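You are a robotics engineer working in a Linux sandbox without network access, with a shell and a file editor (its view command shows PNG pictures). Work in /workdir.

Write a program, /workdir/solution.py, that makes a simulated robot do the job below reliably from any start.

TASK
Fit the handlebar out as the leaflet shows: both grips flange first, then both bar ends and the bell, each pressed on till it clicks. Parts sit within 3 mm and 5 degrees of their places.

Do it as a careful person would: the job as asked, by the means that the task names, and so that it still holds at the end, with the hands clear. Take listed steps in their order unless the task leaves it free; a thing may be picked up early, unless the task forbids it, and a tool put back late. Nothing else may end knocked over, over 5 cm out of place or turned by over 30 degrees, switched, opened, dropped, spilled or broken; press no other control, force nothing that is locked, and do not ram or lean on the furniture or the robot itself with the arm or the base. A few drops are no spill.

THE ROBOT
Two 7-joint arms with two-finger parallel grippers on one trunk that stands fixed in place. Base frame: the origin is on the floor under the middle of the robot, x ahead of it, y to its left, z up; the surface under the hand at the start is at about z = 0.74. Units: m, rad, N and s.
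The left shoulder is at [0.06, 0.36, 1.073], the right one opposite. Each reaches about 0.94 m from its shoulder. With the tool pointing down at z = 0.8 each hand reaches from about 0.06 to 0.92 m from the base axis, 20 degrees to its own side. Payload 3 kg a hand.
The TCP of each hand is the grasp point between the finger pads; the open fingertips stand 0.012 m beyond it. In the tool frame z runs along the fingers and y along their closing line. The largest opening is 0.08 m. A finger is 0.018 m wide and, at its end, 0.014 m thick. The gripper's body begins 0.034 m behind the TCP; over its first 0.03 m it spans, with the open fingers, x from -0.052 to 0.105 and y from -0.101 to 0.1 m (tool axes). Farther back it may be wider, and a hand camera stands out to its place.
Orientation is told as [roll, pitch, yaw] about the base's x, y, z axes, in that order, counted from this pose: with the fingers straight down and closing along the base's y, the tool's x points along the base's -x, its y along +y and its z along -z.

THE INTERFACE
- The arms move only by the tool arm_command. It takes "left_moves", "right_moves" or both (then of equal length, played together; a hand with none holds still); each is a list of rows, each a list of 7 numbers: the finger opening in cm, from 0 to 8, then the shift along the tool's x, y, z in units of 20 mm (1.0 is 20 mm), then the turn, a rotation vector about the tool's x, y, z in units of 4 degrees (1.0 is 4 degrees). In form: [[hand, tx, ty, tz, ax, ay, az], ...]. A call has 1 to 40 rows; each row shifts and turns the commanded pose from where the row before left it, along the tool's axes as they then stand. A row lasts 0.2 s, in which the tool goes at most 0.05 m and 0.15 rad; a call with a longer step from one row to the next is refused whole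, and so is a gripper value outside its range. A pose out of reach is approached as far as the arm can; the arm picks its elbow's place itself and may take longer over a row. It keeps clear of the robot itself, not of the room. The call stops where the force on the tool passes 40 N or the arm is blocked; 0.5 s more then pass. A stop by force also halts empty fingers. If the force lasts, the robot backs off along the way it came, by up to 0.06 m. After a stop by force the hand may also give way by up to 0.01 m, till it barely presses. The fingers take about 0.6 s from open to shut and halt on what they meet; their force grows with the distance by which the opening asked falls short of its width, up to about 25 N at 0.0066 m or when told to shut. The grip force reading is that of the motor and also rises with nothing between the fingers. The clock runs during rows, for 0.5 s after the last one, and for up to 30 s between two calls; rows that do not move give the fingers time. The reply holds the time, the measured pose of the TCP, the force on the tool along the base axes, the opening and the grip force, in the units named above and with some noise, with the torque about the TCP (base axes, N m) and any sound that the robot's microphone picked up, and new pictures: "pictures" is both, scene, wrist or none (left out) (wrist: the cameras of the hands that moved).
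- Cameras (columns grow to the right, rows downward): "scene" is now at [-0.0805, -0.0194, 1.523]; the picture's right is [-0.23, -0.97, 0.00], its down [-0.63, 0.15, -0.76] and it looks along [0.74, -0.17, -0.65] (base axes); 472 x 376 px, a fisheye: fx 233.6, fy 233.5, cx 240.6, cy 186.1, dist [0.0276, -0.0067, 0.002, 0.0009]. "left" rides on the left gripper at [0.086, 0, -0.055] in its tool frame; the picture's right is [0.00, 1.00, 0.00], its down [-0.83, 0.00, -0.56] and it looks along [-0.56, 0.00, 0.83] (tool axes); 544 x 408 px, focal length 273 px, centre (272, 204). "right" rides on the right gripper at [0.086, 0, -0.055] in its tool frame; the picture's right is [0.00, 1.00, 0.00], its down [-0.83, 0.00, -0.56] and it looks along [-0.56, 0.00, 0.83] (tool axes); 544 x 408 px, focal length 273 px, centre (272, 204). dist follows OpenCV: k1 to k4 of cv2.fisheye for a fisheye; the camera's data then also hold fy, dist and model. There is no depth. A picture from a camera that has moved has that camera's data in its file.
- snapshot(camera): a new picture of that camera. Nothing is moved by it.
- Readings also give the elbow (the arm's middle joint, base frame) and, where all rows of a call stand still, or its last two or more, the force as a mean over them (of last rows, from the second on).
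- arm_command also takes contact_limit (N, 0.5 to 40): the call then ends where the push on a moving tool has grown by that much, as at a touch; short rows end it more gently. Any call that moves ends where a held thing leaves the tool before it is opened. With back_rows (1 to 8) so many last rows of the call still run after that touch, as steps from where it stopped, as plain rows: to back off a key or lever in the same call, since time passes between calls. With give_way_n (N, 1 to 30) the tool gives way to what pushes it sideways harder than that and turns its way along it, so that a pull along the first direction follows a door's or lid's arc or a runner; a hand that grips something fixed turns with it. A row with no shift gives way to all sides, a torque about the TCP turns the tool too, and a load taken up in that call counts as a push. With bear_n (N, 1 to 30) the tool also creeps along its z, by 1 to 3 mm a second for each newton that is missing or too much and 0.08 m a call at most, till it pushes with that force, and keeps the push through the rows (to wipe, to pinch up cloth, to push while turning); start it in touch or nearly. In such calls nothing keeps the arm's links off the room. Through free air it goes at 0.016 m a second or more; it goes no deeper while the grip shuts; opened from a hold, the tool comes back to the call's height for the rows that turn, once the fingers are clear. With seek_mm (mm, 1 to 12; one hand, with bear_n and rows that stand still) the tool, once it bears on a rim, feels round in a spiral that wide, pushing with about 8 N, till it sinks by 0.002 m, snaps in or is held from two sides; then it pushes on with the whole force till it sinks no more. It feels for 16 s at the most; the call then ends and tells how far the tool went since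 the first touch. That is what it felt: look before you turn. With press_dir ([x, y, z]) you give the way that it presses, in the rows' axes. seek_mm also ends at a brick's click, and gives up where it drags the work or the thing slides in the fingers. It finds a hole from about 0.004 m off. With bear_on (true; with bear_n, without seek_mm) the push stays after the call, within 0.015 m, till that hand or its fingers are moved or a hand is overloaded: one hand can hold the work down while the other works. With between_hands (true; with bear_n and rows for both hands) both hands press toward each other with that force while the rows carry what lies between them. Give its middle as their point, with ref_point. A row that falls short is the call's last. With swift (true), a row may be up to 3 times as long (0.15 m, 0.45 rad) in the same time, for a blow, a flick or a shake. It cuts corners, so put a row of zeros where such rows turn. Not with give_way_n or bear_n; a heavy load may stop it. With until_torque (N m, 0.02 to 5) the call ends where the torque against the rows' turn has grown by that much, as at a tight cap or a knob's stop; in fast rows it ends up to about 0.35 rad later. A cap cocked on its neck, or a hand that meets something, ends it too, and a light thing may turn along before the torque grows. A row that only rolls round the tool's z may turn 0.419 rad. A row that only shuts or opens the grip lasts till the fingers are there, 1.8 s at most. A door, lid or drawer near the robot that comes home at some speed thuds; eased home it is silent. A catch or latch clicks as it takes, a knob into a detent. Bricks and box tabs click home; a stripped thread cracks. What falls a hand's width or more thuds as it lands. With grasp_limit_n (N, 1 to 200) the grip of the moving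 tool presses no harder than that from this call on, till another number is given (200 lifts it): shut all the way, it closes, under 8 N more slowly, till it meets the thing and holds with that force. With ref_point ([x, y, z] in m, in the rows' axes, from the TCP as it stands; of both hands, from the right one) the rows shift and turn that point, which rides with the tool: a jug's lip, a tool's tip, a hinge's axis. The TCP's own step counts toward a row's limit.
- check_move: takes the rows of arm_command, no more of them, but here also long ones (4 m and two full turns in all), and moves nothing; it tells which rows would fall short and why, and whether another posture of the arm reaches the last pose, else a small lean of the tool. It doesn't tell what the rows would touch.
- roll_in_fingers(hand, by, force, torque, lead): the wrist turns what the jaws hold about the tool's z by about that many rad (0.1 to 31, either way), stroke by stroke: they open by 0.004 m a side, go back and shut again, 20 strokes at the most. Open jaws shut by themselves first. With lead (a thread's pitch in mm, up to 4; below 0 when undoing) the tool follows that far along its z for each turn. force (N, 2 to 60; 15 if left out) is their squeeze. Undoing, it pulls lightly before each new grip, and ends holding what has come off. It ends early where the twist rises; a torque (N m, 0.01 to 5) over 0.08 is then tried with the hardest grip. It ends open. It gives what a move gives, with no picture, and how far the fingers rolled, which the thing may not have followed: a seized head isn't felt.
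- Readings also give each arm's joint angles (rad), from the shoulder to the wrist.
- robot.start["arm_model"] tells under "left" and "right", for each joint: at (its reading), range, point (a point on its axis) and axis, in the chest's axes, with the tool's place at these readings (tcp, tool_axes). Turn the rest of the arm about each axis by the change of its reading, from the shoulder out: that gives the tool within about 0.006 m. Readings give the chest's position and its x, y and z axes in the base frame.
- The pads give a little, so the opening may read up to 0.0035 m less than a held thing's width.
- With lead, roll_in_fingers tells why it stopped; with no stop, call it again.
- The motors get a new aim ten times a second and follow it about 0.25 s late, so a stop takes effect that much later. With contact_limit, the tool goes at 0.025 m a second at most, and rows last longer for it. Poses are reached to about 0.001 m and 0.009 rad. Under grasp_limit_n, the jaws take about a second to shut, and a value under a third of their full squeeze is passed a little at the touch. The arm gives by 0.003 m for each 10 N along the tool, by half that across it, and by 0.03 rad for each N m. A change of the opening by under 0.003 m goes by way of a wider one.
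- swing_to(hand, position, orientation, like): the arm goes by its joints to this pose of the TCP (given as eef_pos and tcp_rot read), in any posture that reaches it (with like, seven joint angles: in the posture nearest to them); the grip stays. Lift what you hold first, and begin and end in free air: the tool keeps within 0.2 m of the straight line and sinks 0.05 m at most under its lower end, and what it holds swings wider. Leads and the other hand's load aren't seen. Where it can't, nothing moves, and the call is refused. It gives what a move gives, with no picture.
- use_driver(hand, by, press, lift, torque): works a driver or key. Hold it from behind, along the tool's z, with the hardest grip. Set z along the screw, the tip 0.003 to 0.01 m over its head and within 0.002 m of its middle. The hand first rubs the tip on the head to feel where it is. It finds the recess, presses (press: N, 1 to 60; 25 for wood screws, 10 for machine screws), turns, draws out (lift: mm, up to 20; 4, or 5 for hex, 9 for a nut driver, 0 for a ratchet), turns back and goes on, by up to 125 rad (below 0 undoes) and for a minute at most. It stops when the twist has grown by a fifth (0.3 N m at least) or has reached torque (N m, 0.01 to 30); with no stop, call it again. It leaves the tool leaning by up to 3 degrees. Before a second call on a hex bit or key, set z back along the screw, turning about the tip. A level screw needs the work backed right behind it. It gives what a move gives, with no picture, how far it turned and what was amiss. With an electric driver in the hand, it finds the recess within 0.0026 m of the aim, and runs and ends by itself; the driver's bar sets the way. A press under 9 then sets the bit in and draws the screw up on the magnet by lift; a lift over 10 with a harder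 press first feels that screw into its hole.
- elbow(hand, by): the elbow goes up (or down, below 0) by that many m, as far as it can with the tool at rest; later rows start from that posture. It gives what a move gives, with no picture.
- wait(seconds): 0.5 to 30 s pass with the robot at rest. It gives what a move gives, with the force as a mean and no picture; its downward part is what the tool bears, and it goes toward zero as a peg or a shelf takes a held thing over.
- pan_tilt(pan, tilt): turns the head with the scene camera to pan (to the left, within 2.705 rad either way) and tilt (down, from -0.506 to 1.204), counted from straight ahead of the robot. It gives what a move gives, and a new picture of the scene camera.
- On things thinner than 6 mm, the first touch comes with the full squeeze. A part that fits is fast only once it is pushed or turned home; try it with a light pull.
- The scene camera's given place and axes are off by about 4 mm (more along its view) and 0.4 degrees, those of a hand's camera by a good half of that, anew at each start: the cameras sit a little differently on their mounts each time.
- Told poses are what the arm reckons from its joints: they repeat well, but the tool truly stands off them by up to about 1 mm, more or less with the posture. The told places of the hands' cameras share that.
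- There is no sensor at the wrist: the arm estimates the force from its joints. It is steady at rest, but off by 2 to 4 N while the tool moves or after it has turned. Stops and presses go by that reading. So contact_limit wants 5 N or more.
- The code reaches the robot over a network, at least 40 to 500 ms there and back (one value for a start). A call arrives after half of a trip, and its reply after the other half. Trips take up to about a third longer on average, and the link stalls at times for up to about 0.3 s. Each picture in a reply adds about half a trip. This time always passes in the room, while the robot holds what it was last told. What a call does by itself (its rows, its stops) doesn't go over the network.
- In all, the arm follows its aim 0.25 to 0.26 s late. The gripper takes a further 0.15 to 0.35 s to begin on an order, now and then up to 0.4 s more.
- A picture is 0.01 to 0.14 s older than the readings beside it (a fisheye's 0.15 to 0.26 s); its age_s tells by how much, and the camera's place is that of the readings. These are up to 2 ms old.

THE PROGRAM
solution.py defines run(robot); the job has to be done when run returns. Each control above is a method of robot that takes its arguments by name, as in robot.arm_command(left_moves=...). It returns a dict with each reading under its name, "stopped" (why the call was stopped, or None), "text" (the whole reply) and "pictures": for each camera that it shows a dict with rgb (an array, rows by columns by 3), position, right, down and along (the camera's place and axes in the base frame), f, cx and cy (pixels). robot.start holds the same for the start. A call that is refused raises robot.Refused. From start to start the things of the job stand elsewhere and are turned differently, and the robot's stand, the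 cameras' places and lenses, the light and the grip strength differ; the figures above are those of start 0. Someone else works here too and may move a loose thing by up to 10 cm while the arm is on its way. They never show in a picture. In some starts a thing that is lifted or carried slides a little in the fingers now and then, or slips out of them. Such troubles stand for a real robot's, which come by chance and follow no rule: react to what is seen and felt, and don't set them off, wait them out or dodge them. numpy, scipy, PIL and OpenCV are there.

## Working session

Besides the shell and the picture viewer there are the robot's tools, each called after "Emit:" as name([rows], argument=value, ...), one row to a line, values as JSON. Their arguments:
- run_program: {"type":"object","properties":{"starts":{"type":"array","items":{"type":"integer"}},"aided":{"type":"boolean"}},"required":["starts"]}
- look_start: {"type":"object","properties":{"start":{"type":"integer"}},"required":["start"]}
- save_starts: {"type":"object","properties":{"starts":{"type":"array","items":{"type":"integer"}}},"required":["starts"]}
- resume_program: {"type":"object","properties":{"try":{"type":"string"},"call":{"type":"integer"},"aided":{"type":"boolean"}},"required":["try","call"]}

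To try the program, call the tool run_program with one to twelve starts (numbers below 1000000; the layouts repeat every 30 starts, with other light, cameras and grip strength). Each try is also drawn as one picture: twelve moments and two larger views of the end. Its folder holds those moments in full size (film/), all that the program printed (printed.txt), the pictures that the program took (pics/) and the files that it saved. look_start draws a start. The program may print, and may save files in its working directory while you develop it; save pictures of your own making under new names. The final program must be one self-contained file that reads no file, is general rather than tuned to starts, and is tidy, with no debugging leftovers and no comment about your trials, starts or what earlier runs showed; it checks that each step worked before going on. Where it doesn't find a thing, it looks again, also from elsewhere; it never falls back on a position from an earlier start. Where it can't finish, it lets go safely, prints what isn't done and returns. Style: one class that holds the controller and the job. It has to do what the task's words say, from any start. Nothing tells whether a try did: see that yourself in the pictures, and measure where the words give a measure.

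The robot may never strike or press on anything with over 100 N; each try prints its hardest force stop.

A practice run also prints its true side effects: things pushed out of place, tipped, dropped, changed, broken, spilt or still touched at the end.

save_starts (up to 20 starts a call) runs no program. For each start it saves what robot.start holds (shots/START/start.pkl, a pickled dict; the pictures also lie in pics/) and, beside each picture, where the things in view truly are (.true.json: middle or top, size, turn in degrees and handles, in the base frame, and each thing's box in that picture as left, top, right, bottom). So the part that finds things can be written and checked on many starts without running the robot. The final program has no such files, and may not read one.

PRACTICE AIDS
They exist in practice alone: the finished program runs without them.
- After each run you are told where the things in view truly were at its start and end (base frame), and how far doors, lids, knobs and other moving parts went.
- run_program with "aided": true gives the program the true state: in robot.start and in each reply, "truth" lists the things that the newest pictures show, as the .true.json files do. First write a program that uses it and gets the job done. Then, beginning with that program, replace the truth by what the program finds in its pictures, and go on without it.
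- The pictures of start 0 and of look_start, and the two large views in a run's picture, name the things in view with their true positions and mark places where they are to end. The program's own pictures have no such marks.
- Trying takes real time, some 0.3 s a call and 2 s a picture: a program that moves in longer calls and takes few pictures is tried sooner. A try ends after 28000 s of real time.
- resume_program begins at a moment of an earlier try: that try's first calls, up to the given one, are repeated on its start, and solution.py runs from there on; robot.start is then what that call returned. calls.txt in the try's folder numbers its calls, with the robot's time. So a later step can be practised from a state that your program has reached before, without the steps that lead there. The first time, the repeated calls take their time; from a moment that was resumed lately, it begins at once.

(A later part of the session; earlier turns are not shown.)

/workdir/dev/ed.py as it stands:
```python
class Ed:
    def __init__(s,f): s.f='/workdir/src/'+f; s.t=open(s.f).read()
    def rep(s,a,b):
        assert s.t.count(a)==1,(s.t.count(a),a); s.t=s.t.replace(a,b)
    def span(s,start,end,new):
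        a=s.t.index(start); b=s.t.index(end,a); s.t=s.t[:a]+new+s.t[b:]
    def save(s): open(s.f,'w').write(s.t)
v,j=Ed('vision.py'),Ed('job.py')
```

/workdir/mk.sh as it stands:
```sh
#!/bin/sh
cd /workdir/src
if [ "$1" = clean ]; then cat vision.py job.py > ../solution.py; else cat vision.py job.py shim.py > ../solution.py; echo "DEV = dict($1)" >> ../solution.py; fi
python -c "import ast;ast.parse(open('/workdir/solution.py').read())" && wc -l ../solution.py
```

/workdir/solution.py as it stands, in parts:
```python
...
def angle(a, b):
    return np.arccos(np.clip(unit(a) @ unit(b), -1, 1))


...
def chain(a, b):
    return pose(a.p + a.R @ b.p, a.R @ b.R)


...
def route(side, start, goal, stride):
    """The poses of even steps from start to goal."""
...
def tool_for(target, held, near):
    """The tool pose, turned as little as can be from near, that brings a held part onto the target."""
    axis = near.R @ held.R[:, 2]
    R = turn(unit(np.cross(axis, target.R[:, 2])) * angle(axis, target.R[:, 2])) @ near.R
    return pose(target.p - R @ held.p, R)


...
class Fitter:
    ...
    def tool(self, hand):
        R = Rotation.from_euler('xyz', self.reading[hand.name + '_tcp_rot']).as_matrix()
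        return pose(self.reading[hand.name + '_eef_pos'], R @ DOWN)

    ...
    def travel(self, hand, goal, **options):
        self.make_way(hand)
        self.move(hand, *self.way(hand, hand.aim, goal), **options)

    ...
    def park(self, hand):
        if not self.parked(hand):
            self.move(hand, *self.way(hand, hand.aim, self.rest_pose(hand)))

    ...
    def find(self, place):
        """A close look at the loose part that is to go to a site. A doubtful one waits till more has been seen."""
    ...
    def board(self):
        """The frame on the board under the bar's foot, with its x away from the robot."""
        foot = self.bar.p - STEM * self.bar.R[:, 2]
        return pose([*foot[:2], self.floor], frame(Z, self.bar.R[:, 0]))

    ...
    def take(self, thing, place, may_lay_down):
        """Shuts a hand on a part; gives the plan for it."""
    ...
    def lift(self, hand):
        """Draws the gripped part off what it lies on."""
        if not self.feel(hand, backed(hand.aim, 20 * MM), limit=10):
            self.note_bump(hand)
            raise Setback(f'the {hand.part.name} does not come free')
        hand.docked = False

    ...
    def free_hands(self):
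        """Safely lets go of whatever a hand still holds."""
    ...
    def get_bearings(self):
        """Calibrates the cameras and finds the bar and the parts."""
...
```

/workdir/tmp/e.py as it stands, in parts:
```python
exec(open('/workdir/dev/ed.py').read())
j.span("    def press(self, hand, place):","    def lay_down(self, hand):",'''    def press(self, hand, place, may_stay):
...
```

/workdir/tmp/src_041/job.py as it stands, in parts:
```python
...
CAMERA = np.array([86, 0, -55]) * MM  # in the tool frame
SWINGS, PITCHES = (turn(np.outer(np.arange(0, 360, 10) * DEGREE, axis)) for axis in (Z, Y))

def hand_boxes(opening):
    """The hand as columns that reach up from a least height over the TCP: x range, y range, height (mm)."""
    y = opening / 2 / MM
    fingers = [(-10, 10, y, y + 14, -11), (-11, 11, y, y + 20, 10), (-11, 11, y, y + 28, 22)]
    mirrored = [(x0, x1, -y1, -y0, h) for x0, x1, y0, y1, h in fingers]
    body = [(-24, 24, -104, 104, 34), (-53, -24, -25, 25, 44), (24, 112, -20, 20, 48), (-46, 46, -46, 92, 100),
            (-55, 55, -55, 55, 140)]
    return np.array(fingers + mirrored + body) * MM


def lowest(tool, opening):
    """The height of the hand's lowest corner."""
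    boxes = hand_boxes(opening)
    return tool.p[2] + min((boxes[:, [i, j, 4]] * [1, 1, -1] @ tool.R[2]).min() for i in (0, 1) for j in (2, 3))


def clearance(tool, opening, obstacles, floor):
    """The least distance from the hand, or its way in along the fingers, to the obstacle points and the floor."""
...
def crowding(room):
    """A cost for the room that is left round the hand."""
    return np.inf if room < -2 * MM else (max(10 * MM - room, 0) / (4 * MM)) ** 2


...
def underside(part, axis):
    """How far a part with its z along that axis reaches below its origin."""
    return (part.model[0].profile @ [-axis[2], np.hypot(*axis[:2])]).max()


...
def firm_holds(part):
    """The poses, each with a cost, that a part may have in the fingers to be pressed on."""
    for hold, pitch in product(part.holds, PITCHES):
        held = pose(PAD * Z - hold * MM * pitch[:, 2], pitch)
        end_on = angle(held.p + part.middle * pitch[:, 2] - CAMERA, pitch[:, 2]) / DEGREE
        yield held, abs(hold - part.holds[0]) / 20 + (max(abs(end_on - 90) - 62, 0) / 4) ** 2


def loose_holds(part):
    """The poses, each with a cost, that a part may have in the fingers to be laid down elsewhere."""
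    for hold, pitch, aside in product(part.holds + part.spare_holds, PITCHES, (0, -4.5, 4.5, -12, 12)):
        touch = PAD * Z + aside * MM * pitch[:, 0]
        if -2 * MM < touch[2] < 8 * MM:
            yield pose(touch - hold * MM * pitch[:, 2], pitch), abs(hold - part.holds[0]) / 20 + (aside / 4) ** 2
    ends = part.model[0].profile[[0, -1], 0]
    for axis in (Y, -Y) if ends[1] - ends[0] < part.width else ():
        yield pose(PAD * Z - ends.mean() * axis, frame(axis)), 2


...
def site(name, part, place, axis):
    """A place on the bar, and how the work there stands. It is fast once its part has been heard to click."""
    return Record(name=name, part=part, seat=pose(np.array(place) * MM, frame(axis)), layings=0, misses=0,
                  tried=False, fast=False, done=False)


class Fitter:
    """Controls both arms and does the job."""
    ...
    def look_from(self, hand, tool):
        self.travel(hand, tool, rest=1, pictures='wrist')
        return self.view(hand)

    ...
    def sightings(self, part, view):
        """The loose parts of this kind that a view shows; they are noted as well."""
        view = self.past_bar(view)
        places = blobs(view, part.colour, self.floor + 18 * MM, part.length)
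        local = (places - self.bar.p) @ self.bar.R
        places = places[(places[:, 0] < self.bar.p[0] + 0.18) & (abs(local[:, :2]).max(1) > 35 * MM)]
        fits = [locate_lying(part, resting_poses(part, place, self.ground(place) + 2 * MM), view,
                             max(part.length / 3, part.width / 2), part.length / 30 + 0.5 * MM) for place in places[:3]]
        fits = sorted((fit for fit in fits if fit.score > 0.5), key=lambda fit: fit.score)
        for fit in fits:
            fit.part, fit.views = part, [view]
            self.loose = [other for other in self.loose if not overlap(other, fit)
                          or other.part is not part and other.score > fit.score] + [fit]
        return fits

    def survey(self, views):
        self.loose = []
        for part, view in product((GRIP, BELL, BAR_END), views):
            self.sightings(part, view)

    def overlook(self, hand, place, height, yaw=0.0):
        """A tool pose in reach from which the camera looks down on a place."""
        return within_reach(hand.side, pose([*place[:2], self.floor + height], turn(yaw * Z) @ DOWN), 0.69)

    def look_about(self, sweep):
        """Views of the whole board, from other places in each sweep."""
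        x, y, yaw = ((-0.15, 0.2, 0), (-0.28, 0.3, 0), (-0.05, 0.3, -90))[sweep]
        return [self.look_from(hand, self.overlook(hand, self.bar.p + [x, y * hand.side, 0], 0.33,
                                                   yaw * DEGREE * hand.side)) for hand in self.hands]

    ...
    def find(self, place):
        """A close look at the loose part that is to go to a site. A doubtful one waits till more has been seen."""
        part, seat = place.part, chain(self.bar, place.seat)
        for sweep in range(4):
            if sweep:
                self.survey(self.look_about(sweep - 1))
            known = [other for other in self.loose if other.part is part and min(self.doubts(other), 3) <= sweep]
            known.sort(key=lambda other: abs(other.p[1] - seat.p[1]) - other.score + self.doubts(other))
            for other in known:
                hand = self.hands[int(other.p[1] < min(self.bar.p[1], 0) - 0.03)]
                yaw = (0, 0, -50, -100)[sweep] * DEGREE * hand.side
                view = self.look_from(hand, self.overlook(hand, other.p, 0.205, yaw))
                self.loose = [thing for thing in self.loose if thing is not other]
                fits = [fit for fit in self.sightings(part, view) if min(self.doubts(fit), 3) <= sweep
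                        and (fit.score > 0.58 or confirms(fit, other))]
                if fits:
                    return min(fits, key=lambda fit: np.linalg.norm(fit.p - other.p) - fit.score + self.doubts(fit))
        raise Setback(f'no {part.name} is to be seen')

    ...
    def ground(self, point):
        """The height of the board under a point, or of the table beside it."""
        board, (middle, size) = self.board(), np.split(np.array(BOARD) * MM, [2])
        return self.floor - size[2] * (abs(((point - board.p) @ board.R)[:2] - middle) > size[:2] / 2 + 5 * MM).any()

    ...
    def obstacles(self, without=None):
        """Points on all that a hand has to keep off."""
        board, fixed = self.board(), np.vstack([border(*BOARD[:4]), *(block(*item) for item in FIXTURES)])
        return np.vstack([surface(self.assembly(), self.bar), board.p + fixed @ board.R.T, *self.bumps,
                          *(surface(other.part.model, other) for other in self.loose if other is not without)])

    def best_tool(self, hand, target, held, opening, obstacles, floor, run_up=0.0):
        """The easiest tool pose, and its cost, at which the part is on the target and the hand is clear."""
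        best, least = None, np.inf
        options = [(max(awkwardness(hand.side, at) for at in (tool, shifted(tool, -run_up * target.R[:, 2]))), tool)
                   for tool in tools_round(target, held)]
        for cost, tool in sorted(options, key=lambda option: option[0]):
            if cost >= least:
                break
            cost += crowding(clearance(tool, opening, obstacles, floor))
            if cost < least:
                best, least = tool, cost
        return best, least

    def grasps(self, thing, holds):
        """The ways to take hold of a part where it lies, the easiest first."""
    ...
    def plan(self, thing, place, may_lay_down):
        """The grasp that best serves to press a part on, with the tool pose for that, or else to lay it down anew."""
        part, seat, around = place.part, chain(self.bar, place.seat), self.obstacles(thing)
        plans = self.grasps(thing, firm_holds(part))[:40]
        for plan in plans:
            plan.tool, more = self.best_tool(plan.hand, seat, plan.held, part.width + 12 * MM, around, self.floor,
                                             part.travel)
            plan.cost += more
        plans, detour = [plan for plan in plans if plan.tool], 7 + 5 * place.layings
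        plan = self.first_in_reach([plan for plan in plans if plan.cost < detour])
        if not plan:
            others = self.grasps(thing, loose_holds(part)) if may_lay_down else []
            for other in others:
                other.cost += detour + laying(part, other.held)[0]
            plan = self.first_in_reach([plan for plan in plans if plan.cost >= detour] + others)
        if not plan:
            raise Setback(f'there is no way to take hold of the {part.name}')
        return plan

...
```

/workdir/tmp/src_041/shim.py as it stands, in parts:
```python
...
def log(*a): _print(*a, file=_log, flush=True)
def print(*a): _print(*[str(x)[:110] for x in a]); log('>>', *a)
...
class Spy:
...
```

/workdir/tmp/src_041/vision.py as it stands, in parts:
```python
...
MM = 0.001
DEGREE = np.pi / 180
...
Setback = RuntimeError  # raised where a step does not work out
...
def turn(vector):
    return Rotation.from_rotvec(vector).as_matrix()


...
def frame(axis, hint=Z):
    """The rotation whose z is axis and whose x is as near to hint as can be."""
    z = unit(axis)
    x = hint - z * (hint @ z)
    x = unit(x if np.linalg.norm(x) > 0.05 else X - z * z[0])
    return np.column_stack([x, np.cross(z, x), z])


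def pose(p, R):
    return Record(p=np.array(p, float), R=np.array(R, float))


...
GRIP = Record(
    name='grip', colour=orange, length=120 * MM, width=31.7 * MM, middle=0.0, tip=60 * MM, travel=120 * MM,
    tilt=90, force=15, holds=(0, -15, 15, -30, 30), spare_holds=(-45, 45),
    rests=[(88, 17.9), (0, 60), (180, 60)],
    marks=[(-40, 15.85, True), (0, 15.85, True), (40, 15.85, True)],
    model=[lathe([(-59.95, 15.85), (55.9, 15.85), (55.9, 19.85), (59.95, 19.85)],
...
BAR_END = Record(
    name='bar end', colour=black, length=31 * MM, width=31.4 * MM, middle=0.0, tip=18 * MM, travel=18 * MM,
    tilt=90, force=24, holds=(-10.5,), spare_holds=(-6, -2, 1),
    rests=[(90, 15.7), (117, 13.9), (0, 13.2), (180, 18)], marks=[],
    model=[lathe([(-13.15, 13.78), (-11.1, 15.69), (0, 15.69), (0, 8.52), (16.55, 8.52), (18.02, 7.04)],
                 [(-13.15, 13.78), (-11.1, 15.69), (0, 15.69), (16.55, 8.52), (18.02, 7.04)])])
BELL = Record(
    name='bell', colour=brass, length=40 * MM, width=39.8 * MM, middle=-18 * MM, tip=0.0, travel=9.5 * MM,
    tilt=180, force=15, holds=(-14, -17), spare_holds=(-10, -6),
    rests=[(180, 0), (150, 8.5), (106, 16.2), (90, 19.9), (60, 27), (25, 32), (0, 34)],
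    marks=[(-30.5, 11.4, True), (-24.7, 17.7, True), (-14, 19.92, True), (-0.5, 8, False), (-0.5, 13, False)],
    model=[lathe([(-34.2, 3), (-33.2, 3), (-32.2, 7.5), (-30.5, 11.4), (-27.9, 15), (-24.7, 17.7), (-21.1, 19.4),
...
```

View /workdir/tmp/m.png

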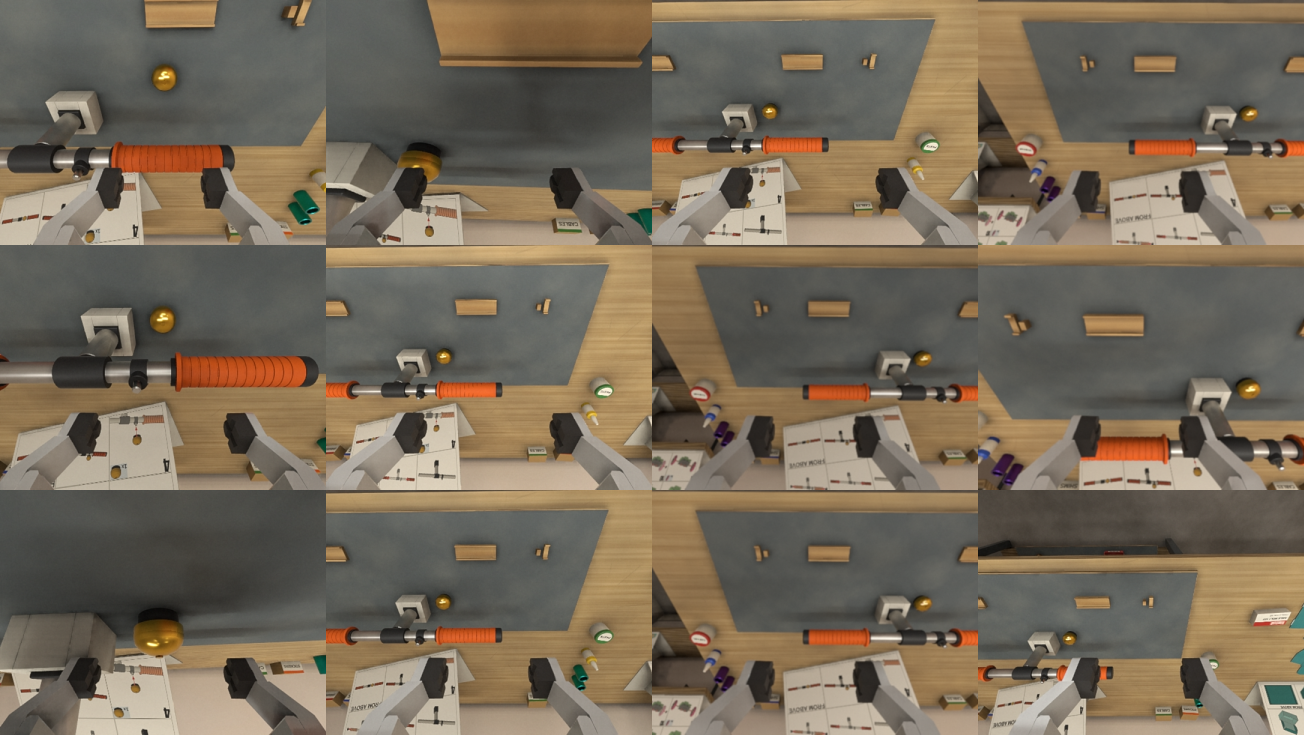

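```bash
cd /workdir; ./mk.sh "done=4"
```

```text
1316 ../solution.py
```

Emit:
resume_program(try="041_start338", call=184, aided=true)

```text
start 338: the program ran to its end; ended at 1048 s after 177 calls; force stops 0; side effects: none; picture: runs/045_start338/film.png
truly, at the start (base frame, m): orange handlebar grip middle [0.536, 0.25, 0.775], turned -74.0 degrees; black bar end middle [0.536, 0.397, 0.775], turned -90.0 degrees; orange handlebar grip middle [0.536, -0.09, 0.775], turned -106.0 degrees; black bar end middle [0.536, -0.237, 0.775], turned -90.0 degrees; brass bell middle [0.618, 0.229, 0.768], turned 174.0 degrees; silver handlebar middle [0.676, 0.08, 0.828], turned -90.0 degrees; handlebar kit board middle [0.616, 0.08, 0.766], turned -90.0 degrees
truly, at the end (base frame, m): orange handlebar grip middle [0.677, 0.232, 0.877], turned 173.0 degrees; orange handlebar grip middle [0.675, -0.072, 0.877], turned 1.0 degrees; black bar end middle [0.675, -0.129, 0.877], turned -31.0 degrees; brass bell middle [0.659, 0.159, 0.768], turned -175.0 degrees
bell: there is no way to take hold of the bell
bell: there is no way to take hold of the bell
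bell: the bell does not lie where it did
bell: the hand met something beside the bell
bell: no bell is to be seen
bell: no bell is to be seen
bell: no bell is to be seen
bell: no bell is to be seen
bell: no bell is to be seen
bell: no bell is to be seen
bell: no bell is to be seen
bell: no bell is to be seen
bell: no bell is to be seen
bell: no bell is to be seen
Not done: bell
```

```bash
cd /workdir; grep -nE "= (plan|find|approach|find_bar|see_bar)|!!|NEAR|TOUCH|L8" runs/045_start338/log.txt | head -32 | cut -c1-230; n=$(grep -n "met something" runs/045_start338/log.txt | head -1 | cut -d: -f1); sed -n "$((n-8)),$((n+2))p" runs/045_start338/log.txt | cut -c1-200
```

```text
3:  = find_bar (1.9s) [677.3  80.9 875.1] [-0.5 -0.4 -0.2] s0.78
14:  = find (0.7s) [661.3 159.9 741.3] t176.7 y179.1 s0.89
15:  !! plan: there is no way to take hold of the bell
30:  = find (5.7s) [661.1 159.7 741. ] t176.6 y179.1 s0.84
31:  !! plan: there is no way to take hold of the bell
59:  = find (13.3s) [655.2 532.8 757.1] t115.3 y91.4 s0.60
60:  = plan (2.6s) left held [10.9  0.  16. ] t40.0 y0.0 cost 7.06 grasp [655.6 516.2 767.1] t155.3 y91.4 yaw -89 tool [678.1 139.  911.8] t139.8 y-119.2 yaw -120
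63:  = see_bar (3.5s) [676.7  81.2 876.9] [0.  0.2 0.1] s0.79 T handlebar [677.  80. 828.] t0
65:  !! approach: the bell does not lie where it did
91:  = find (11.7s) [659.3 158.  745.7] t178.4 y-174.6 s0.80
92:  = plan (5.4s) left held [ 3.1  0.  17.4] t30.0 y0.0 cost 20.44 grasp [653.8 159.1 762.4] t151.6 y-10.8 yaw -10 RELAY
93:  NEAR -1.1 at 21/22 travel look_from
95:  = approach (6.3s) [658.9 159.5 751.4] t178.8 y-165.7 s0.80
97:#36 t494 l n8 L8 [639.8 163.6 797. ] [ -0.6 -29.2  -9.4] F [-2.7, 0.9, -6.1] g52.1 stopped in row 2 (left hand): TOUCH 
98:#37 t495 l n8 L8 [640.1 162.8 796.3] [ -0.8 -29.5  -9.7] F [-2.4, 0.0, -1.9] g52.1 stopped in row 2 (left hand): TOUCH 
99:  !! take: the hand met something beside the bell
101:  NEAR -0.8 at 0/24 travel look_from
139:  !! find: no bell is to be seen
176:  !! find: no bell is to be seen
213:  !! find: no bell is to be seen
250:  !! find: no bell is to be seen
295:  !! find: no bell is to be seen
334:  !! find: no bell is to be seen
373:  !! find: no bell is to be seen
410:  !! find: no bell is to be seen
449:  !! find: no bell is to be seen
486:  !! find: no bell is to be seen
  = find (11.7s) [659.3 158.  745.7] t178.4 y-174.6 s0.80
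  = plan (5.4s) left held [ 3.1  0.  17.4] t30.0 y0.0 cost 20.44 grasp [653.8 159.1 762.4] t151.6 y-10.8 yaw -10 RELAY
  NEAR -1.1 at 21/22 travel look_from
#34 t491 l n18 pic [631.8 164.8 800.4] [ -0.4 -28.1 -10. ] F [1.5, -2.0, -4.9] g79.9  
  = approach (6.3s) [658.9 159.5 751.4] t178.8 y-165.7 s0.80
#35 t493 l n3 [637.6 164.9 796.9] [ -0.3 -28.7 -10. ] F [-1.7, -2.0, -4.8] g52.1  
#36 t494 l n8 L8 [639.8 163.6 797. ] [ -0.6 -29.2  -9.4] F [-2.7, 0.9, -6.1] g52.1 stopped in row 2 (left hand): TOUCH 
#37 t495 l n8 L8 [640.1 162.8 796.3] [ -0.8 -29.5  -9.7] F [-2.4, 0.0, -1.9] g52.1 stopped in row 2 (left hand): TOUCH 
  !! take: the hand met something beside the bell
>> bell: the hand met something beside the bell
  NEAR -0.8 at 0/24 travel look_from
```

```bash
cd /workdir; python - <<'E'
exec(open('dev/ed.py').read())
j.rep("SWINGS, PITCHES = (turn(np.outer(np.arange(0, 360, 10) * DEGREE, axis)) for axis in (Z, Y))",
      "SWINGS, PITCHES = (turn(np.outer(np.arange(0, 360, step) * DEGREE, axis)) for step, axis in ((10, Z), (5, Y)))")
j.rep("""    body = [(-24, 24, -104, 104, 34), (-53, -24, -25, 25, 44), (24, 112, -20, 20, 48), (-46, 46, -46, 92, 100),
            (-55, 55, -55, 55, 140)]""",
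"""    body = [(-24, 24, -104, 104, 34), (-53, -24, -25, 25, 44), (24, 95, -20, 20, 50), (95, 112, -20, 20, 64),
            (-46, 46, -46, 92, 100), (-55, 55, -55, 55, 140)]""")
j.rep("""    return np.inf if room < -2 * MM else (max(10 * MM - room, 0) / (4 * MM)) ** 2""",
"""    return np.inf if room < -2 * MM else (max(10 - room / MM, 0) / 4) ** 2 + max(2 - room / MM, 0) ** 2""")
j.rep("for hold, pitch in product(part.holds, PITCHES):","for hold, pitch in product(part.holds, PITCHES[::2]):")
j.rep("(0, -4.5, 4.5, -12, 12)):","(0, -4.5, 4.5, -8, 8, -12, 12)):")
j.rep("""            fit.part, fit.views = part, [view]
""","""            sunk, ray = self.ground(fit.p) + underside(part, fit.R[:, 2]) - fit.p[2], view.camera.p - fit.p
            fit.p, fit.part, fit.views = fit.p + max(sunk, 0) * ray / ray[2], part, [view]
""")
j.rep("""        for sweep in range(4):
            if sweep:
                self.survey(self.look_about(sweep - 1))
""","""        for sweep, yaw in enumerate((0, 0, -50, -100, 0)):
            if sweep:
                self.survey(self.look_about((sweep - 1) % 3))
""")
j.rep("""                yaw = (0, 0, -50, -100)[sweep] * DEGREE * hand.side
                view = self.look_from(hand, self.overlook(hand, other.p, 0.205, yaw))
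""","""                view = self.look_from(hand, self.overlook(hand, other.p, 0.205, yaw * DEGREE * hand.side))
""")
j.rep("""        if not plan:
            raise Setback(f'there is no way""","""        if not plan:
            self.bumps = []
            raise Setback(f'there is no way""")
j.save()
E
cat > dev/reachmap.py <<'E'
import sys,time
exec(open(sys.argv[1]+'/vision.py').read()); exec(open(sys.argv[1]+'/job.py').read())
def make(bx,by,done):
    F=Fitter.__new__(Fitter)
    F.hands=[Record(name=n,side=s,part=None) for n,s in (('left',1),('right',-1))]
    F.sites=[site('left grip', GRIP, (0, 151.6, 0), -Y), site('right grip', GRIP, (0, -151.6, 0), Y),site('left bar end', BAR_END, (0, 213.2, 0), -Y),site('right bar end', BAR_END, (0, -213.2, 0), Y), site('bell', BELL, (0, 56.1, 17.9), -Z)]
    for p in F.sites[:done]: p.done=True
    F.bar=pose([bx,by,0.877],np.eye(3)); F.floor=0.752; F.loose=[]; F.bumps=[]
    return F
def cell(a):
    bx,x,y=a
    F=make(bx,0.03,4); t=Record(p=np.array([bx+x*MM,0.03+y*MM,0.752]),R=frame(-Z),part=BELL)
    g=F.grasps(t,loose_holds(BELL))
    if not g: return '   --'
    return f"{clearance(g[0].grasp,BELL.width+12*MM,F.obstacles(),0)/MM:5.1f}"
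if __name__=='__main__':
    from multiprocessing import Pool
    xs=(-45,-30,-20,-15,-10,-5,0,5,10,20,30,45); ys=(60,80,110,150,200)
    for bx in (0.626,0.726):
        print(bx,' '.join(f'{x:5d}' for x in xs))
        with Pool(8) as P: r=P.map(cell,[(bx,x,y) for y in ys for x in xs])
        for i,y in enumerate(ys): print(f'{y:5d}',' '.join(r[i*len(xs):(i+1)*len(xs)]))
E
nproc; export OMP_NUM_THREADS=1 OPENBLAS_NUM_THREADS=1; time python dev/reachmap.py tmp/src_041; time python dev/reachmap.py src
```

```text
2
0.626   -45   -30   -20   -15   -10    -5     0     5    10    20    30    45
   60   7.0   2.5    --    --    --    --    --    --    --  -1.9   4.3   9.6
   80   6.7   5.5   2.2  -2.0    --    --    --    --    --   2.2   8.5   6.7
  110   7.3   1.5  -2.0  -2.0    --    --    --    --    --   2.6   7.5   7.5
  150  10.6   1.8  -0.9    --    --    --    --    --  -0.8   6.4  11.1  10.6
  200  10.6   7.4   0.5  -1.9    --    --    --    --  -0.8   6.4  11.1  10.6
0.726   -45   -30   -20   -15   -10    -5     0     5    10    20    30    45
   60   7.0   2.5    --    --    --    --    --    --    --    --    --    --
   80   6.7   5.5   2.2  -2.0    --    --    --    --    --    --    --    --
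  110   7.3   1.5  -2.0  -2.0    --    --    --    --    --    --    --   3.5
  150  10.6   1.8  -0.9    --    --    --    --    --    --    --  -0.4   1.9
  200  10.6   7.4   0.5  -1.9    --    --    --    --    --  -0.6   1.8   6.0
0.626   -45   -30   -20   -15   -10    -5     0     5    10    20    30    45
Still running in the background as job /tmp/bash_jobs.1000/68fc8459691d (pid 11429).
real	7m35.370s
user	10m32.350s
sys	4m13.757s
```

```bash
cd /workdir; kill -- -$(cat /tmp/bash_jobs.1000/68fc8459691d/pid); sed -i 's/Pool(8)/Pool(2)/; s/xs=(-45.*$/xs=(-20,-15,-10,-5,0,5,15); ys=(60,80,110,150)/; s/for bx in (0.626,0.726)/for bx in (0.676,)/; s/F=make(bx,0.03,4);/F=make(bx,0.03,4); F.hands=F.hands[:1];/' dev/reachmap.py; export OMP_NUM_THREADS=1 OPENBLAS_NUM_THREADS=1; time python dev/reachmap.py src
```

```text
0.676   -20   -15   -10    -5     0     5    15
   60   0.8    --    --    --    --    --    --
   80   3.3   2.9   1.8  -0.5    --    --   3.7
  110   2.6   1.4  -1.7  -2.0  -1.9   0.5   2.0
  150   2.5   2.0   0.7  -0.6  -0.3   3.8   5.4
real	3m38.097s
user	4m24.112s
sys	1m56.686s
```

```bash
cd /workdir; python - <<'E'
exec(open('dev/ed.py').read())
j.rep("(-53, -24, -25, 25, 44)","(-53, -24, -18, 18, 44)")
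j.rep("""            if cost >= least:
                break
            cost += crowding(clearance(tool, opening, obstacles, floor))
            if cost < least:
                best, least = tool, cost
""","""            if cost < least and lowest(tool, opening) > floor:
                cost += crowding(clearance(tool, opening, obstacles, floor))
                if cost < least:
                    best, least = tool, cost
""")
j.save()
E
./mk.sh "done=4"
```

```text
1316 ../solution.py
```

Emit:
resume_program(try="041_start338", call=184, aided=true)

```text
start 338: the program ran to its end; ended at 734 s after 119 calls; force stops 0; side effects: none; picture: runs/046_start338/film.png
truly, at the start (base frame, m): orange handlebar grip middle [0.536, 0.25, 0.775], turned -74.0 degrees; black bar end middle [0.536, 0.397, 0.775], turned -90.0 degrees; orange handlebar grip middle [0.536, -0.09, 0.775], turned -106.0 degrees; black bar end middle [0.536, -0.237, 0.775], turned -90.0 degrees; brass bell middle [0.618, 0.229, 0.768], turned 174.0 degrees; silver handlebar middle [0.676, 0.08, 0.828], turned -90.0 degrees; handlebar kit board middle [0.616, 0.08, 0.766], turned -90.0 degrees
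truly, at the end (base frame, m): orange handlebar grip middle [0.677, 0.232, 0.877], turned 170.0 degrees; orange handlebar grip middle [0.676, -0.072, 0.877], turned 0.0 degrees; black bar end middle [0.676, -0.13, 0.877], turned -25.0 degrees; brass bell middle [0.677, 0.136, 0.911], turned 175.0 degrees
bell: the hand met something beside the bell
bell: the hand met something beside the bell
bell: there is no way to take hold of the bell
bell: the hand met something beside the bell
All five parts are on.
```

```bash
cd /workdir; grep -E "= (plan|find|approach|find_bar|take)|!!|NEAR|L8|L10|-3[0-9]\.[0-9] +-?[0-9]" runs/046_start338/log.txt | head -48 | cut -c1-190
```

```text
  = find_bar (1.9s) [677.4  80.9 875.2] [-0.6 -0.5 -0.1] s0.78
  = find (0.7s) [658.9 160.  750.3] t178.0 y-176.2 s0.89
  = plan (9.1s) left held [ 6.1  0.  19.5] t35.0 y0.0 cost 17.87 grasp [653.3 160.1 769.9] t146.9 y-0.2 yaw 0 RELAY
#6 t374 l n13 pic [627.9 159.9 805.3] [ -0.1 -32.8  -0.3] F [3.7, -2.0, -2.9] g79.9  
  = approach (9.9s) [659.5 159.6 750.8] t178.1 y-173.3 s0.89
#7 t376 l n3 [635.2 159.5 795.3] [ -0.1 -32.8  -0.3] F [3.0, -0.5, -3.1] g52.1  
#8 t378 l n8 L8 [649.2 159.9 773.9] [ -0.1 -32.8  -0.3] F [1.4, 1.0, -0.4] g52.1 stopped in row 8 (left hand): TOUCH 
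#9 t379 l n2 L8 [649.7 160.  773.3] [ -0.2 -32.8  -0.3] F [-0.2, 0.0, 0.1] g51.8 stopped in row 2 (left hand): TOUCH 
  !! take: the hand met something beside the bell
  = find (5.4s) [658.6 160.4 750.4] t177.7 y150.2 s0.87
  = plan (9.1s) left held [ 4.3  0.  17. ] t35.0 y0.0 cost 35.08 grasp [653.4 162.1 767.1] t147.3 y-19.4 yaw -20 RELAY
#16 t413 l n16 pic [629.4 169.9 804.8] [  0.6 -32.4 -20.4] F [-1.9, -1.3, 1.6] g79.9  
  = approach (10.0s) [659.5 159.7 750.9] t178.6 y149.8 s0.87
#17 t415 l n3 [635.9 167.1 795. ] [  0.3 -33.5 -20.3] F [-2.6, -1.9, 1.8] g52.1  
#18 t418 l n8 L8 [649.9 162.  775. ] [  0.4 -33.1 -20.3] F [-0.3, 1.0, 0.7] g52.1 stopped in row 8 (left hand): TOUCH 
#19 t419 l n2 L8 [650.3 161.6 774.4] [  0.2 -32.6 -20.2] F [0.9, 0.7, 2.7] g52.1 stopped in row 2 (left hand): TOUCH 
  !! take: the hand met something beside the bell
  NEAR 0.5 at 0/26 travel look_from
  = find (12.2s) [658.7 158.4 750.3] t177.8 y-119.9 s0.81
  !! plan: there is no way to take hold of the bell
  = find (21.6s) [658.2 159.8 750.4] t177.4 y-175.9 s0.79
  = plan (8.7s) left held [ 6.1  0.  19.5] t35.0 y0.0 cost 17.39 grasp [652.9 159.9 770.2] t147.6 y-0.3 yaw 0 RELAY
#49 t547 l n13 pic [628.5 160.4 806.9] [ -0.3 -32.1   0.1] F [3.4, -0.1, 0.3] g79.9  
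  = approach (9.6s) [659.3 159.9 750.8] t177.8 y175.0 s0.79
#50 t549 l n3 [636.4 160.3 796.7] [  0.3 -32.7  -0.2] F [2.1, 0.4, -0.4] g52.1  
#51 t552 l n8 L8 [650.6 160.4 773.8] [  0.2 -32.7  -0.2] F [-3.0, 1.5, 1.0] g52.1 stopped in row 8 (left hand): TOUCH 
#52 t553 l n2 L8 [651.2 160.6 774. ] [  0.1 -32.7  -0.2] F [0.8, 1.6, 0.1] g51.8 stopped in row 2 (left hand): TOUCH 
  !! take: the hand met something beside the bell
  = find (19.1s) [658.4 159.8 750.4] t177.5 y-167.6 s0.85
  = plan (8.6s) left held [ 3.2  0.  21.5] t35.0 y0.0 cost 30.06 grasp [649.5 160.  770.3] t147.5 y-0.9 yaw 0 RELAY
#72 t635 l n13 pic [624.4 161.5 807.3] [ -0.4 -32.3   0. ] F [3.1, -0.4, 2.7] g79.9  
  = approach (9.4s) [660.4 160.2 750.5] t178.5 y169.5 s0.85
#73 t637 l n3 [632.9 160.6 796.3] [  0.4 -33.3  -0.3] F [2.9, -1.4, 1.0] g52.1  
#74 t640 l n8 L8 [649.1 161.3 771. ] [  0.3 -33.3  -0.3] F [-1.2, 1.5, 0.0] g51.8 stopped in row 8 (left hand): TOUCH 
#75 t640 l n1 L8 [649.6 161.3 770.9] [  0.1 -33.3  -0.3] F [-2.0, 1.5, 1.8] g51.8  
#76 t641 l n1 pic [649.6 161.3 770.8] [  0.1 -33.3  -0.3] F [-1.9, 1.7, 1.5] g51.8  
#77 t642 l n1 [649.5 161.1 770.4] [ -0.7 -33.3   0.1] F [1.2, 1.8, 1.6] g51.8  
#78 t643 l n1 [648.5 160.7 770.3] [ -0.7 -32.8   0.1] F [-0.1, 3.0, 0.3] g51.8  
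#79 t644 l n1 [648.7 160.5 770.2] [ -0.8 -32.8  -0.1] F [-2.8, 5.9, 0.2] g51.5  
#80 t645 l n1 [649.3 160.4 770.5] [ -0.7 -32.8  -0.3] F [-5.6, 7.0, -1.1] g51.2  
  = take (9.5s) [ 4.1  1.3 21.1] t34.8 y0.3
#82 t648 l n5 L10 [640.5 158.8 788.1] [ -1.  -33.    0.5] F [1.1, 0.2, -0.9] g38.3  
#85 t654 l n11 [542.4 131.1 799.3] [ -0.1 -34.7  -0.4] F [0.7, 2.6, 1.7] g38.3  
#86 t658 l n16 L6 [543.  131.6 771.6] [  0.  -34.7  -0.4] F [0.9, 0.5, 1.8] g38.3 stopped in row 16 (left hand): TOUCH 
#87 t660 l n2 L6 [543.1 131.8 771.6] [  0.  -34.7  -0.4] F [0.1, 0.2, 0.5] g38.3 stopped in row 2 (left hand): TOUCH 
#88 t660 l n1 [542.  132.8 771.5] [ -0.1 -34.7  -0.4] F [0.3, -1.4, -1.2] g38.3  
#89 t662 l n4 [542.  132.9 771.5] [ -0.1 -34.7  -0.4] F [0.3, -1.2, -0.5] g58.4  
#90 t664 l n4 [519.5 133.5 804.4] [ -0.1 -34.7  -0.4] F [0.6, 0.3, -2.5] g58.4  
```

```bash
cd /workdir; python - <<'E'
exec(open('dev/ed.py').read())
j.rep("fingers = [(-10, 10, y, y + 14, -11), (-11, 11, y, y + 20, 10), (-11, 11, y, y + 28, 22)]",
      "fingers = [(-10, 10, y, y + 15, -11), (-11, 11, y, y + 22, 0), (-11, 11, y, y + 28, 14)]")
j.save()
E
./mk.sh "done=4"
```

```text
1316 ../solution.py
```

Emit:
resume_program(try="041_start338", call=184, aided=true)

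```text
start 338: the program ran to its end; ended at 458 s after 48 calls; force stops 0; side effects: none; picture: runs/047_start338/film.png
truly, at the start (base frame, m): orange handlebar grip middle [0.536, 0.25, 0.775], turned -74.0 degrees; black bar end middle [0.536, 0.397, 0.775], turned -90.0 degrees; orange handlebar grip middle [0.536, -0.09, 0.775], turned -106.0 degrees; black bar end middle [0.536, -0.237, 0.775], turned -90.0 degrees; brass bell middle [0.618, 0.229, 0.768], turned 174.0 degrees; silver handlebar middle [0.676, 0.08, 0.828], turned -90.0 degrees; handlebar kit board middle [0.616, 0.08, 0.766], turned -90.0 degrees
truly, at the end (base frame, m): orange handlebar grip middle [0.678, 0.232, 0.877], turned 170.0 degrees; orange handlebar grip middle [0.675, -0.072, 0.877], turned 0.0 degrees; black bar end middle [0.675, -0.13, 0.877], turned -28.0 degrees; brass bell middle [0.677, 0.136, 0.911], turned -92.0 degrees
All five parts are on.
```

```bash
cd /workdir; grep -E "= (plan|find |approach|take)|!!|NEAR|L8|L10|-3[0-9]\.[0-9] +-?[0-9]" runs/047_start338/log.txt | head -24 | cut -c1-170
```

```text
  = find (0.7s) [658.6 159.9 750.3] t177.9 y171.5 s0.83
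  = plan (8.6s) left held [ 6.1  0.  19.5] t35.0 y0.0 cost 18.31 grasp [653.2 160.8 770. ] t147.1 y-10.1 yaw -10 RELAY
#6 t373 l n14 pic [628.5 165.4 806.3] [  0.1 -32.7 -10. ] F [3.6, -1.5, -3.6] g79.9  
  = approach (9.4s) [659.3 159.4 751. ] t178.1 y165.0 s0.83
#8 t377 l n8 L8 [652.9 160.5 769. ] [  0.2 -32.9 -10.2] F [0.0, -0.5, -0.5] g52.1  
#12 t382 l n4 [652.9 160.7 770.4] [  0.2 -32.9 -10.1] F [0.7, -1.2, -2.5] g37.6  
  = take (9.5s) [ 5.3 -0.2 19.4] t34.8 y-0.2
#13 t384 l n5 L10 [641.8 162.4 786.8] [  0.2 -32.9 -10.1] F [1.6, -0.3, 0.9] g37.6  
#14 t386 l n8 pic [589.  171.4 952.6] [  0.2 -32.9 -10.1] F [-0.9, -0.2, -0.4] g37.6  
#16 t390 l n11 [544.3 130.7 797.4] [  0.3 -34.9  -0.5] F [-0.1, 0.2, 1.0] g37.6  
#17 t393 l n16 L6 [544.7 131.3 774.1] [  0.3 -34.8  -0.5] F [0.4, -0.3, 1.3] g37.6 stopped in row 14 (left hand): TOUCH 
#18 t394 l n4 L6 [544.6 131.1 774.2] [  0.3 -34.8  -0.5] F [0.1, -1.5, -1.2] g37.6 stopped in row 3 (left hand): TOUCH 
#19 t395 l n1 [543.5 132.1 773.9] [  0.3 -34.8  -0.5] F [0.3, -2.2, -0.7] g37.6  
#20 t397 l n4 [543.5 132.2 773.9] [  0.3 -34.8  -0.5] F [0.2, -1.9, -0.9] g57.8  
#21 t399 l n4 [521.  131.7 806.3] [  0.3 -34.8  -0.5] F [1.9, -0.9, -2.2] g57.8  
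  = find (1.7s) [549.7 130.9 750.6] t176.7 y-123.2 s0.79
  = plan (0.5s) left held [ 0.  0. 17.] t0.0 y0.0 cost 0.11 grasp [550.3 131.7 767.6] t176.7 y-123.2 yaw -133 tool [677.2 137.3 909.5] t179.2 y-50.5 yaw -60
  = approach (4.9s) [550.3 131.8 751.6] t179.4 y-137.4 s0.79
#28 t421 l n8 L8 [549.5 133.2 768.2] [  -0.3   -0.7 -133.4] F [-0.3, -3.1, 2.4] g51.5  
  = take (5.1s) [ 0.5  0.6 16.8] t0.3 y69.8
#33 t427 l n5 L10 [550.  132.  788.8] [   0.     0.2 -133.4] F [2.1, 1.9, -1.3] g38.6  
#39 t439 l n1 L10 [676.9 136.3 915.1] [  0.2  -0.2 -60. ] F [0.2, -0.2, 0.0] g38.6  
```

```bash
cd /workdir; cat > dev/droptest.py <<'E'

ROUTES = dict(
    A=[(-140, 170, 75, 0), (-140, 240, 128, 0), (0, 311, 128, 0)],
    C=[(-140, 170, 55, 0), (-140, 250, 60, 0), (-70, 280, 48, 0), (0, 311, 48, 0), (0, 311, 128, 0)],
    B=[(-140, 170, 75, 0), (-140, 250, 75, 0), (0, 311, 75, 0), (0, 311, 128, 0)],
    D=[(-140, 170, 45, 30), (-100, 170, 48, 30), (-100, 270, 48, 30), (0, 311, 48, 0), (0, 311, 128, 0)])
print = lambda *a: log('>>', *a)
def run(robot):
    F = Fitter(Spy(robot)); F.get_bearings()
    Fitter.sight = lambda *a: []; Fitter.see_bar = lambda *a: None
    rng = np.random.default_rng(int(abs(F.bar.p).sum() * 1e9))
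    alive = {0: 0, 1: 0}
    for i in range(16):
        k = i % 2
        if alive[k] >= 2: continue
        place, s = F.sites[k], 1 - 2 * k
        try:
            F.free_hands()
            F.loose = [t for t in F.loose if t.part is not GRIP or (t.p[1] - F.bar.p[1]) * s > 0] 
            if not any(t.part is GRIP for t in F.loose): F.survey(F.look_about(0))
            thing = F.find(place)
            if (thing.p[1] - F.bar.p[1]) * s < 0: alive[k] = 9; continue
            plan = F.take(thing, place, True); hand = plan.hand; F.lift(hand)
            if not plan.tool or hand.side != s or angle(plan.tool.R[:, 2], -Z) > 0.1 or np.linalg.norm(hand.held.p) > 0.02:
                alive[k] += 1; continue
            name = rng.choice(list(ROUTES))
            def at(x, y, z, lean):
                p = F.board().p + np.array([x, y * s, z]) * MM
                t = tool_for(pose(p, chain(F.bar, place.seat).R), hand.held, plan.tool)
                R = turn(-lean * DEGREE * Y) @ t.R
                return pose(p - R @ hand.held.p, R)
            start = at(-140, 170, 45, 0)
            if np.linalg.norm(start.p - hand.aim.p) > 0.012: F.travel(hand, start)
            goals = [at(*w) for w in ROUTES[name]]
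            path = [step for a, b in zip([hand.aim] + goals, goals) for step in route(hand.side, a, b, 0.015)]
            n = int(rng.integers(1, len(path)))
            path = (path + [path[-1]] * 3)[:n + 3]
            rows = F.rows(hand, path)
            for r in rows[hand.name + '_moves'][max(n - 1, 0):]: r[0] = 8
            F.reading = F.robot.arm_command(**rows); hand.aim = F.tool(hand); hand.opening = 0.08; hand.part = None
            where = (path[n].p - F.board().p) * [1, s, 1] / MM
            F.robot.wait(seconds=6)
            F.park(hand); F.robot.snapshot(camera='scene')
            rel = lambda word: [((np.array(t['centre']) - F.board().p) * [1, s, 1] / MM).round().astype(int).tolist() for t in F.robot.truth if word in t['name'] and (t['centre'][1] - F.bar.p[1]) * s > -0.06]
            log('RESULT', json.dumps(dict(route=str(name), at=where.round().astype(int).tolist(), grip=rel('handlebar grip'), end=rel('bar end'))))
            if not any(g[2] > -20 for g in rel('handlebar grip')) or not any(abs(e[0] + 140) < 8 for e in rel('bar end')): alive[k] = 9
            F.loose = [t for t in F.loose if t.part is not GRIP]
        except (Setback, robot.Refused) as e:
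            print(e); alive[k] += 1
import json
E
./mk.sh ""; cat dev/droptest.py >> solution.py; python -c "import ast;ast.parse(open('solution.py').read())"
```

```text
1316 ../solution.py
```

Emit:
run_program(starts=[2,3,4,6,7,8], aided=true)

```text
start 2: the program ran to its end; ended at 409 s after 142 calls; force stops 0; side effects: hb grip r is still touched; hb grip r was dropped, not set down; hb grip l was dropped, not set down; picture: runs/048_start2/film.png
truly, at the start (base frame, m): orange handlebar grip middle [0.586, 0.2, 0.775], turned -76.0 degrees; black bar end middle [0.586, 0.347, 0.775], turned -90.0 degrees; orange handlebar grip middle [0.586, -0.14, 0.775], turned -104.0 degrees; black bar end middle [0.586, -0.287, 0.775], turned -90.0 degrees; brass bell middle [0.602, 0.068, 0.768], turned 84.0 degrees; silver handlebar middle [0.726, 0.03, 0.828], turned -90.0 degrees; handlebar kit board middle [0.666, 0.03, 0.766], turned -90.0 degrees
truly, at the end (base frame, m): orange handlebar grip middle [0.732, -0.268, 0.769], turned -168.0 degrees; black bar end middle [0.586, 0.347, 0.775], turned -90.0 degrees; orange handlebar grip middle [0.789, -0.257, 0.769], turned -175.0 degrees; black bar end middle [0.591, -0.331, 0.767], turned 76.0 degrees; brass bell middle [0.602, 0.068, 0.768], turned 84.0 degrees; grease pot middle [0.826, -0.505, 0.762], turned -100.0 degrees; silver handlebar middle [0.726, 0.03, 0.828], turned -90.0 degrees; handlebar kit board middle [0.666, 0.03, 0.766], turned -90.0 degrees

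start 3: the program ran to its end; ended at 506 s after 177 calls; force stops 0; side effects: none; picture: runs/048_start3/film.png
truly, at the start (base frame, m): orange handlebar grip middle [0.586, 0.2, 0.775], turned -79.0 degrees; black bar end middle [0.586, 0.347, 0.775], turned -90.0 degrees; orange handlebar grip middle [0.586, -0.14, 0.775], turned -101.0 degrees; black bar end middle [0.586, -0.287, 0.775], turned -90.0 degrees; brass bell middle [0.534, 0.058, 0.768], turned -41.0 degrees; silver handlebar middle [0.726, 0.03, 0.828], turned -90.0 degrees
truly, at the end (base frame, m): orange handlebar grip middle [0.726, 0.34, 0.769], turned 5.0 degrees; orange handlebar grip middle [0.585, -0.222, 0.79], turned -179.0 degrees; black bar end middle [0.586, -0.287, 0.775], turned -25.0 degrees; brass bell middle [0.534, 0.058, 0.768], turned -41.0 degrees

start 4: the program ran to its end; ended at 150 s after 54 calls; force stops 0; side effects: none; picture: runs/048_start4/film.png
truly, at the start (base frame, m): orange handlebar grip middle [0.636, 0.1, 0.775], turned -74.0 degrees; black bar end middle [0.636, 0.247, 0.775], turned -90.0 degrees; orange handlebar grip middle [0.636, -0.24, 0.775], turned -105.0 degrees; black bar end middle [0.636, -0.387, 0.775], turned -90.0 degrees; brass bell middle [0.699, 0.134, 0.768], turned -40.0 degrees; silver handlebar middle [0.776, -0.07, 0.828], turned -90.0 degrees; handlebar kit board middle [0.716, -0.07, 0.766], turned -90.0 degrees
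truly, at the end (base frame, m): orange handlebar grip middle [0.651, -0.07, 0.77], turned -179.0 degrees; black bar end middle [0.636, 0.247, 0.775], turned -90.0 degrees; orange handlebar grip middle [0.805, -0.351, 0.769], turned 166.0 degrees; black bar end middle [0.636, -0.388, 0.775], turned -90.0 degrees; brass bell middle [0.699, 0.134, 0.768], turned -40.0 degrees; silver handlebar middle [0.776, -0.07, 0.828], turned -90.0 degrees; handlebar kit board middle [0.716, -0.07, 0.766], turned -90.0 degrees

start 6: the program ran to its end; ended at 302 s after 107 calls; force stops 0; side effects: none; picture: runs/048_start6/film.png
truly, at the start (base frame, m): orange handlebar grip middle [0.586, 0.15, 0.775], turned -73.0 degrees; black bar end middle [0.586, 0.298, 0.775], turned -90.0 degrees; orange handlebar grip middle [0.586, -0.19, 0.775], turned -106.0 degrees; black bar end middle [0.586, -0.337, 0.775], turned -90.0 degrees; brass bell middle [0.663, 0.257, 0.768], turned -167.0 degrees; silver handlebar middle [0.726, -0.02, 0.828], turned -90.0 degrees; handlebar kit board middle [0.666, -0.02, 0.766], turned -90.0 degrees
truly, at the end (base frame, m): orange handlebar grip middle [0.627, 0.246, 0.769], turned -166.0 degrees; orange handlebar grip middle [0.598, -0.018, 0.769], turned 91.0 degrees; black bar end middle [0.586, -0.337, 0.775], turned -90.0 degrees; brass bell middle [0.663, 0.257, 0.768], turned -167.0 degrees; silver handlebar middle [0.726, -0.02, 0.828], turned -90.0 degrees; handlebar kit board middle [0.666, -0.02, 0.766], turned -90.0 degrees

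start 7: the program ran to its end; ended at 148 s after 53 calls; force stops 0; side effects: hb grip r is still touched; hb grip l does not stay where it was left; picture: runs/048_start7/film.png
truly, at the start (base frame, m): orange handlebar grip middle [0.636, 0.2, 0.775], turned -74.0 degrees; black bar end middle [0.636, 0.348, 0.775], turned -90.0 degrees; orange handlebar grip middle [0.636, -0.14, 0.775], turned -105.0 degrees; black bar end middle [0.636, -0.287, 0.775], turned -90.0 degrees; brass bell middle [0.691, 0.235, 0.768], turned 6.0 degrees; silver handlebar middle [0.776, 0.03, 0.828], turned -90.0 degrees
truly, at the end (base frame, m): orange handlebar grip middle [0.652, 0.028, 0.77], turned 162.0 degrees; black bar end middle [0.637, 0.346, 0.776], turned -88.0 degrees; orange handlebar grip middle [0.758, -0.225, 0.927], turned -123.0 degrees; black bar end middle [0.64, -0.288, 0.776], turned -128.0 degrees; brass bell middle [0.692, 0.234, 0.768], turned 6.0 degrees; silver handlebar middle [0.779, 0.03, 0.829], turned -89.0 degrees; handlebar kit board middle [0.718, 0.03, 0.766], turned -90.0 degrees; grease pot middle [0.876, -0.505, 0.762], turned -100.0 degrees; threadlock dropper middle [0.976, -0.51, 0.779], turned 90.0 degrees

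start 8: the program ran to its end; ended at 386 s after 141 calls; force stops 0; side effects: none; picture: runs/048_start8/film.png
truly, at the start (base frame, m): orange handlebar grip middle [0.536, 0.25, 0.775], turned -74.0 degrees; black bar end middle [0.536, 0.397, 0.775], turned -90.0 degrees; orange handlebar grip middle [0.536, -0.09, 0.775], turned -106.0 degrees; black bar end middle [0.536, -0.237, 0.775], turned -90.0 degrees; brass bell middle [0.618, 0.229, 0.768], turned 174.0 degrees; silver handlebar middle [0.676, 0.08, 0.828], turned -90.0 degrees
truly, at the end (base frame, m): orange handlebar grip middle [0.675, 0.388, 0.769], turned 5.0 degrees; black bar end middle [0.536, 0.397, 0.776], turned -90.0 degrees; orange handlebar grip middle [0.537, -0.089, 0.775], turned 180.0 degrees; black bar end middle [0.536, -0.237, 0.776], turned -90.0 degrees; brass bell middle [0.618, 0.229, 0.768], turned 174.0 degrees
```

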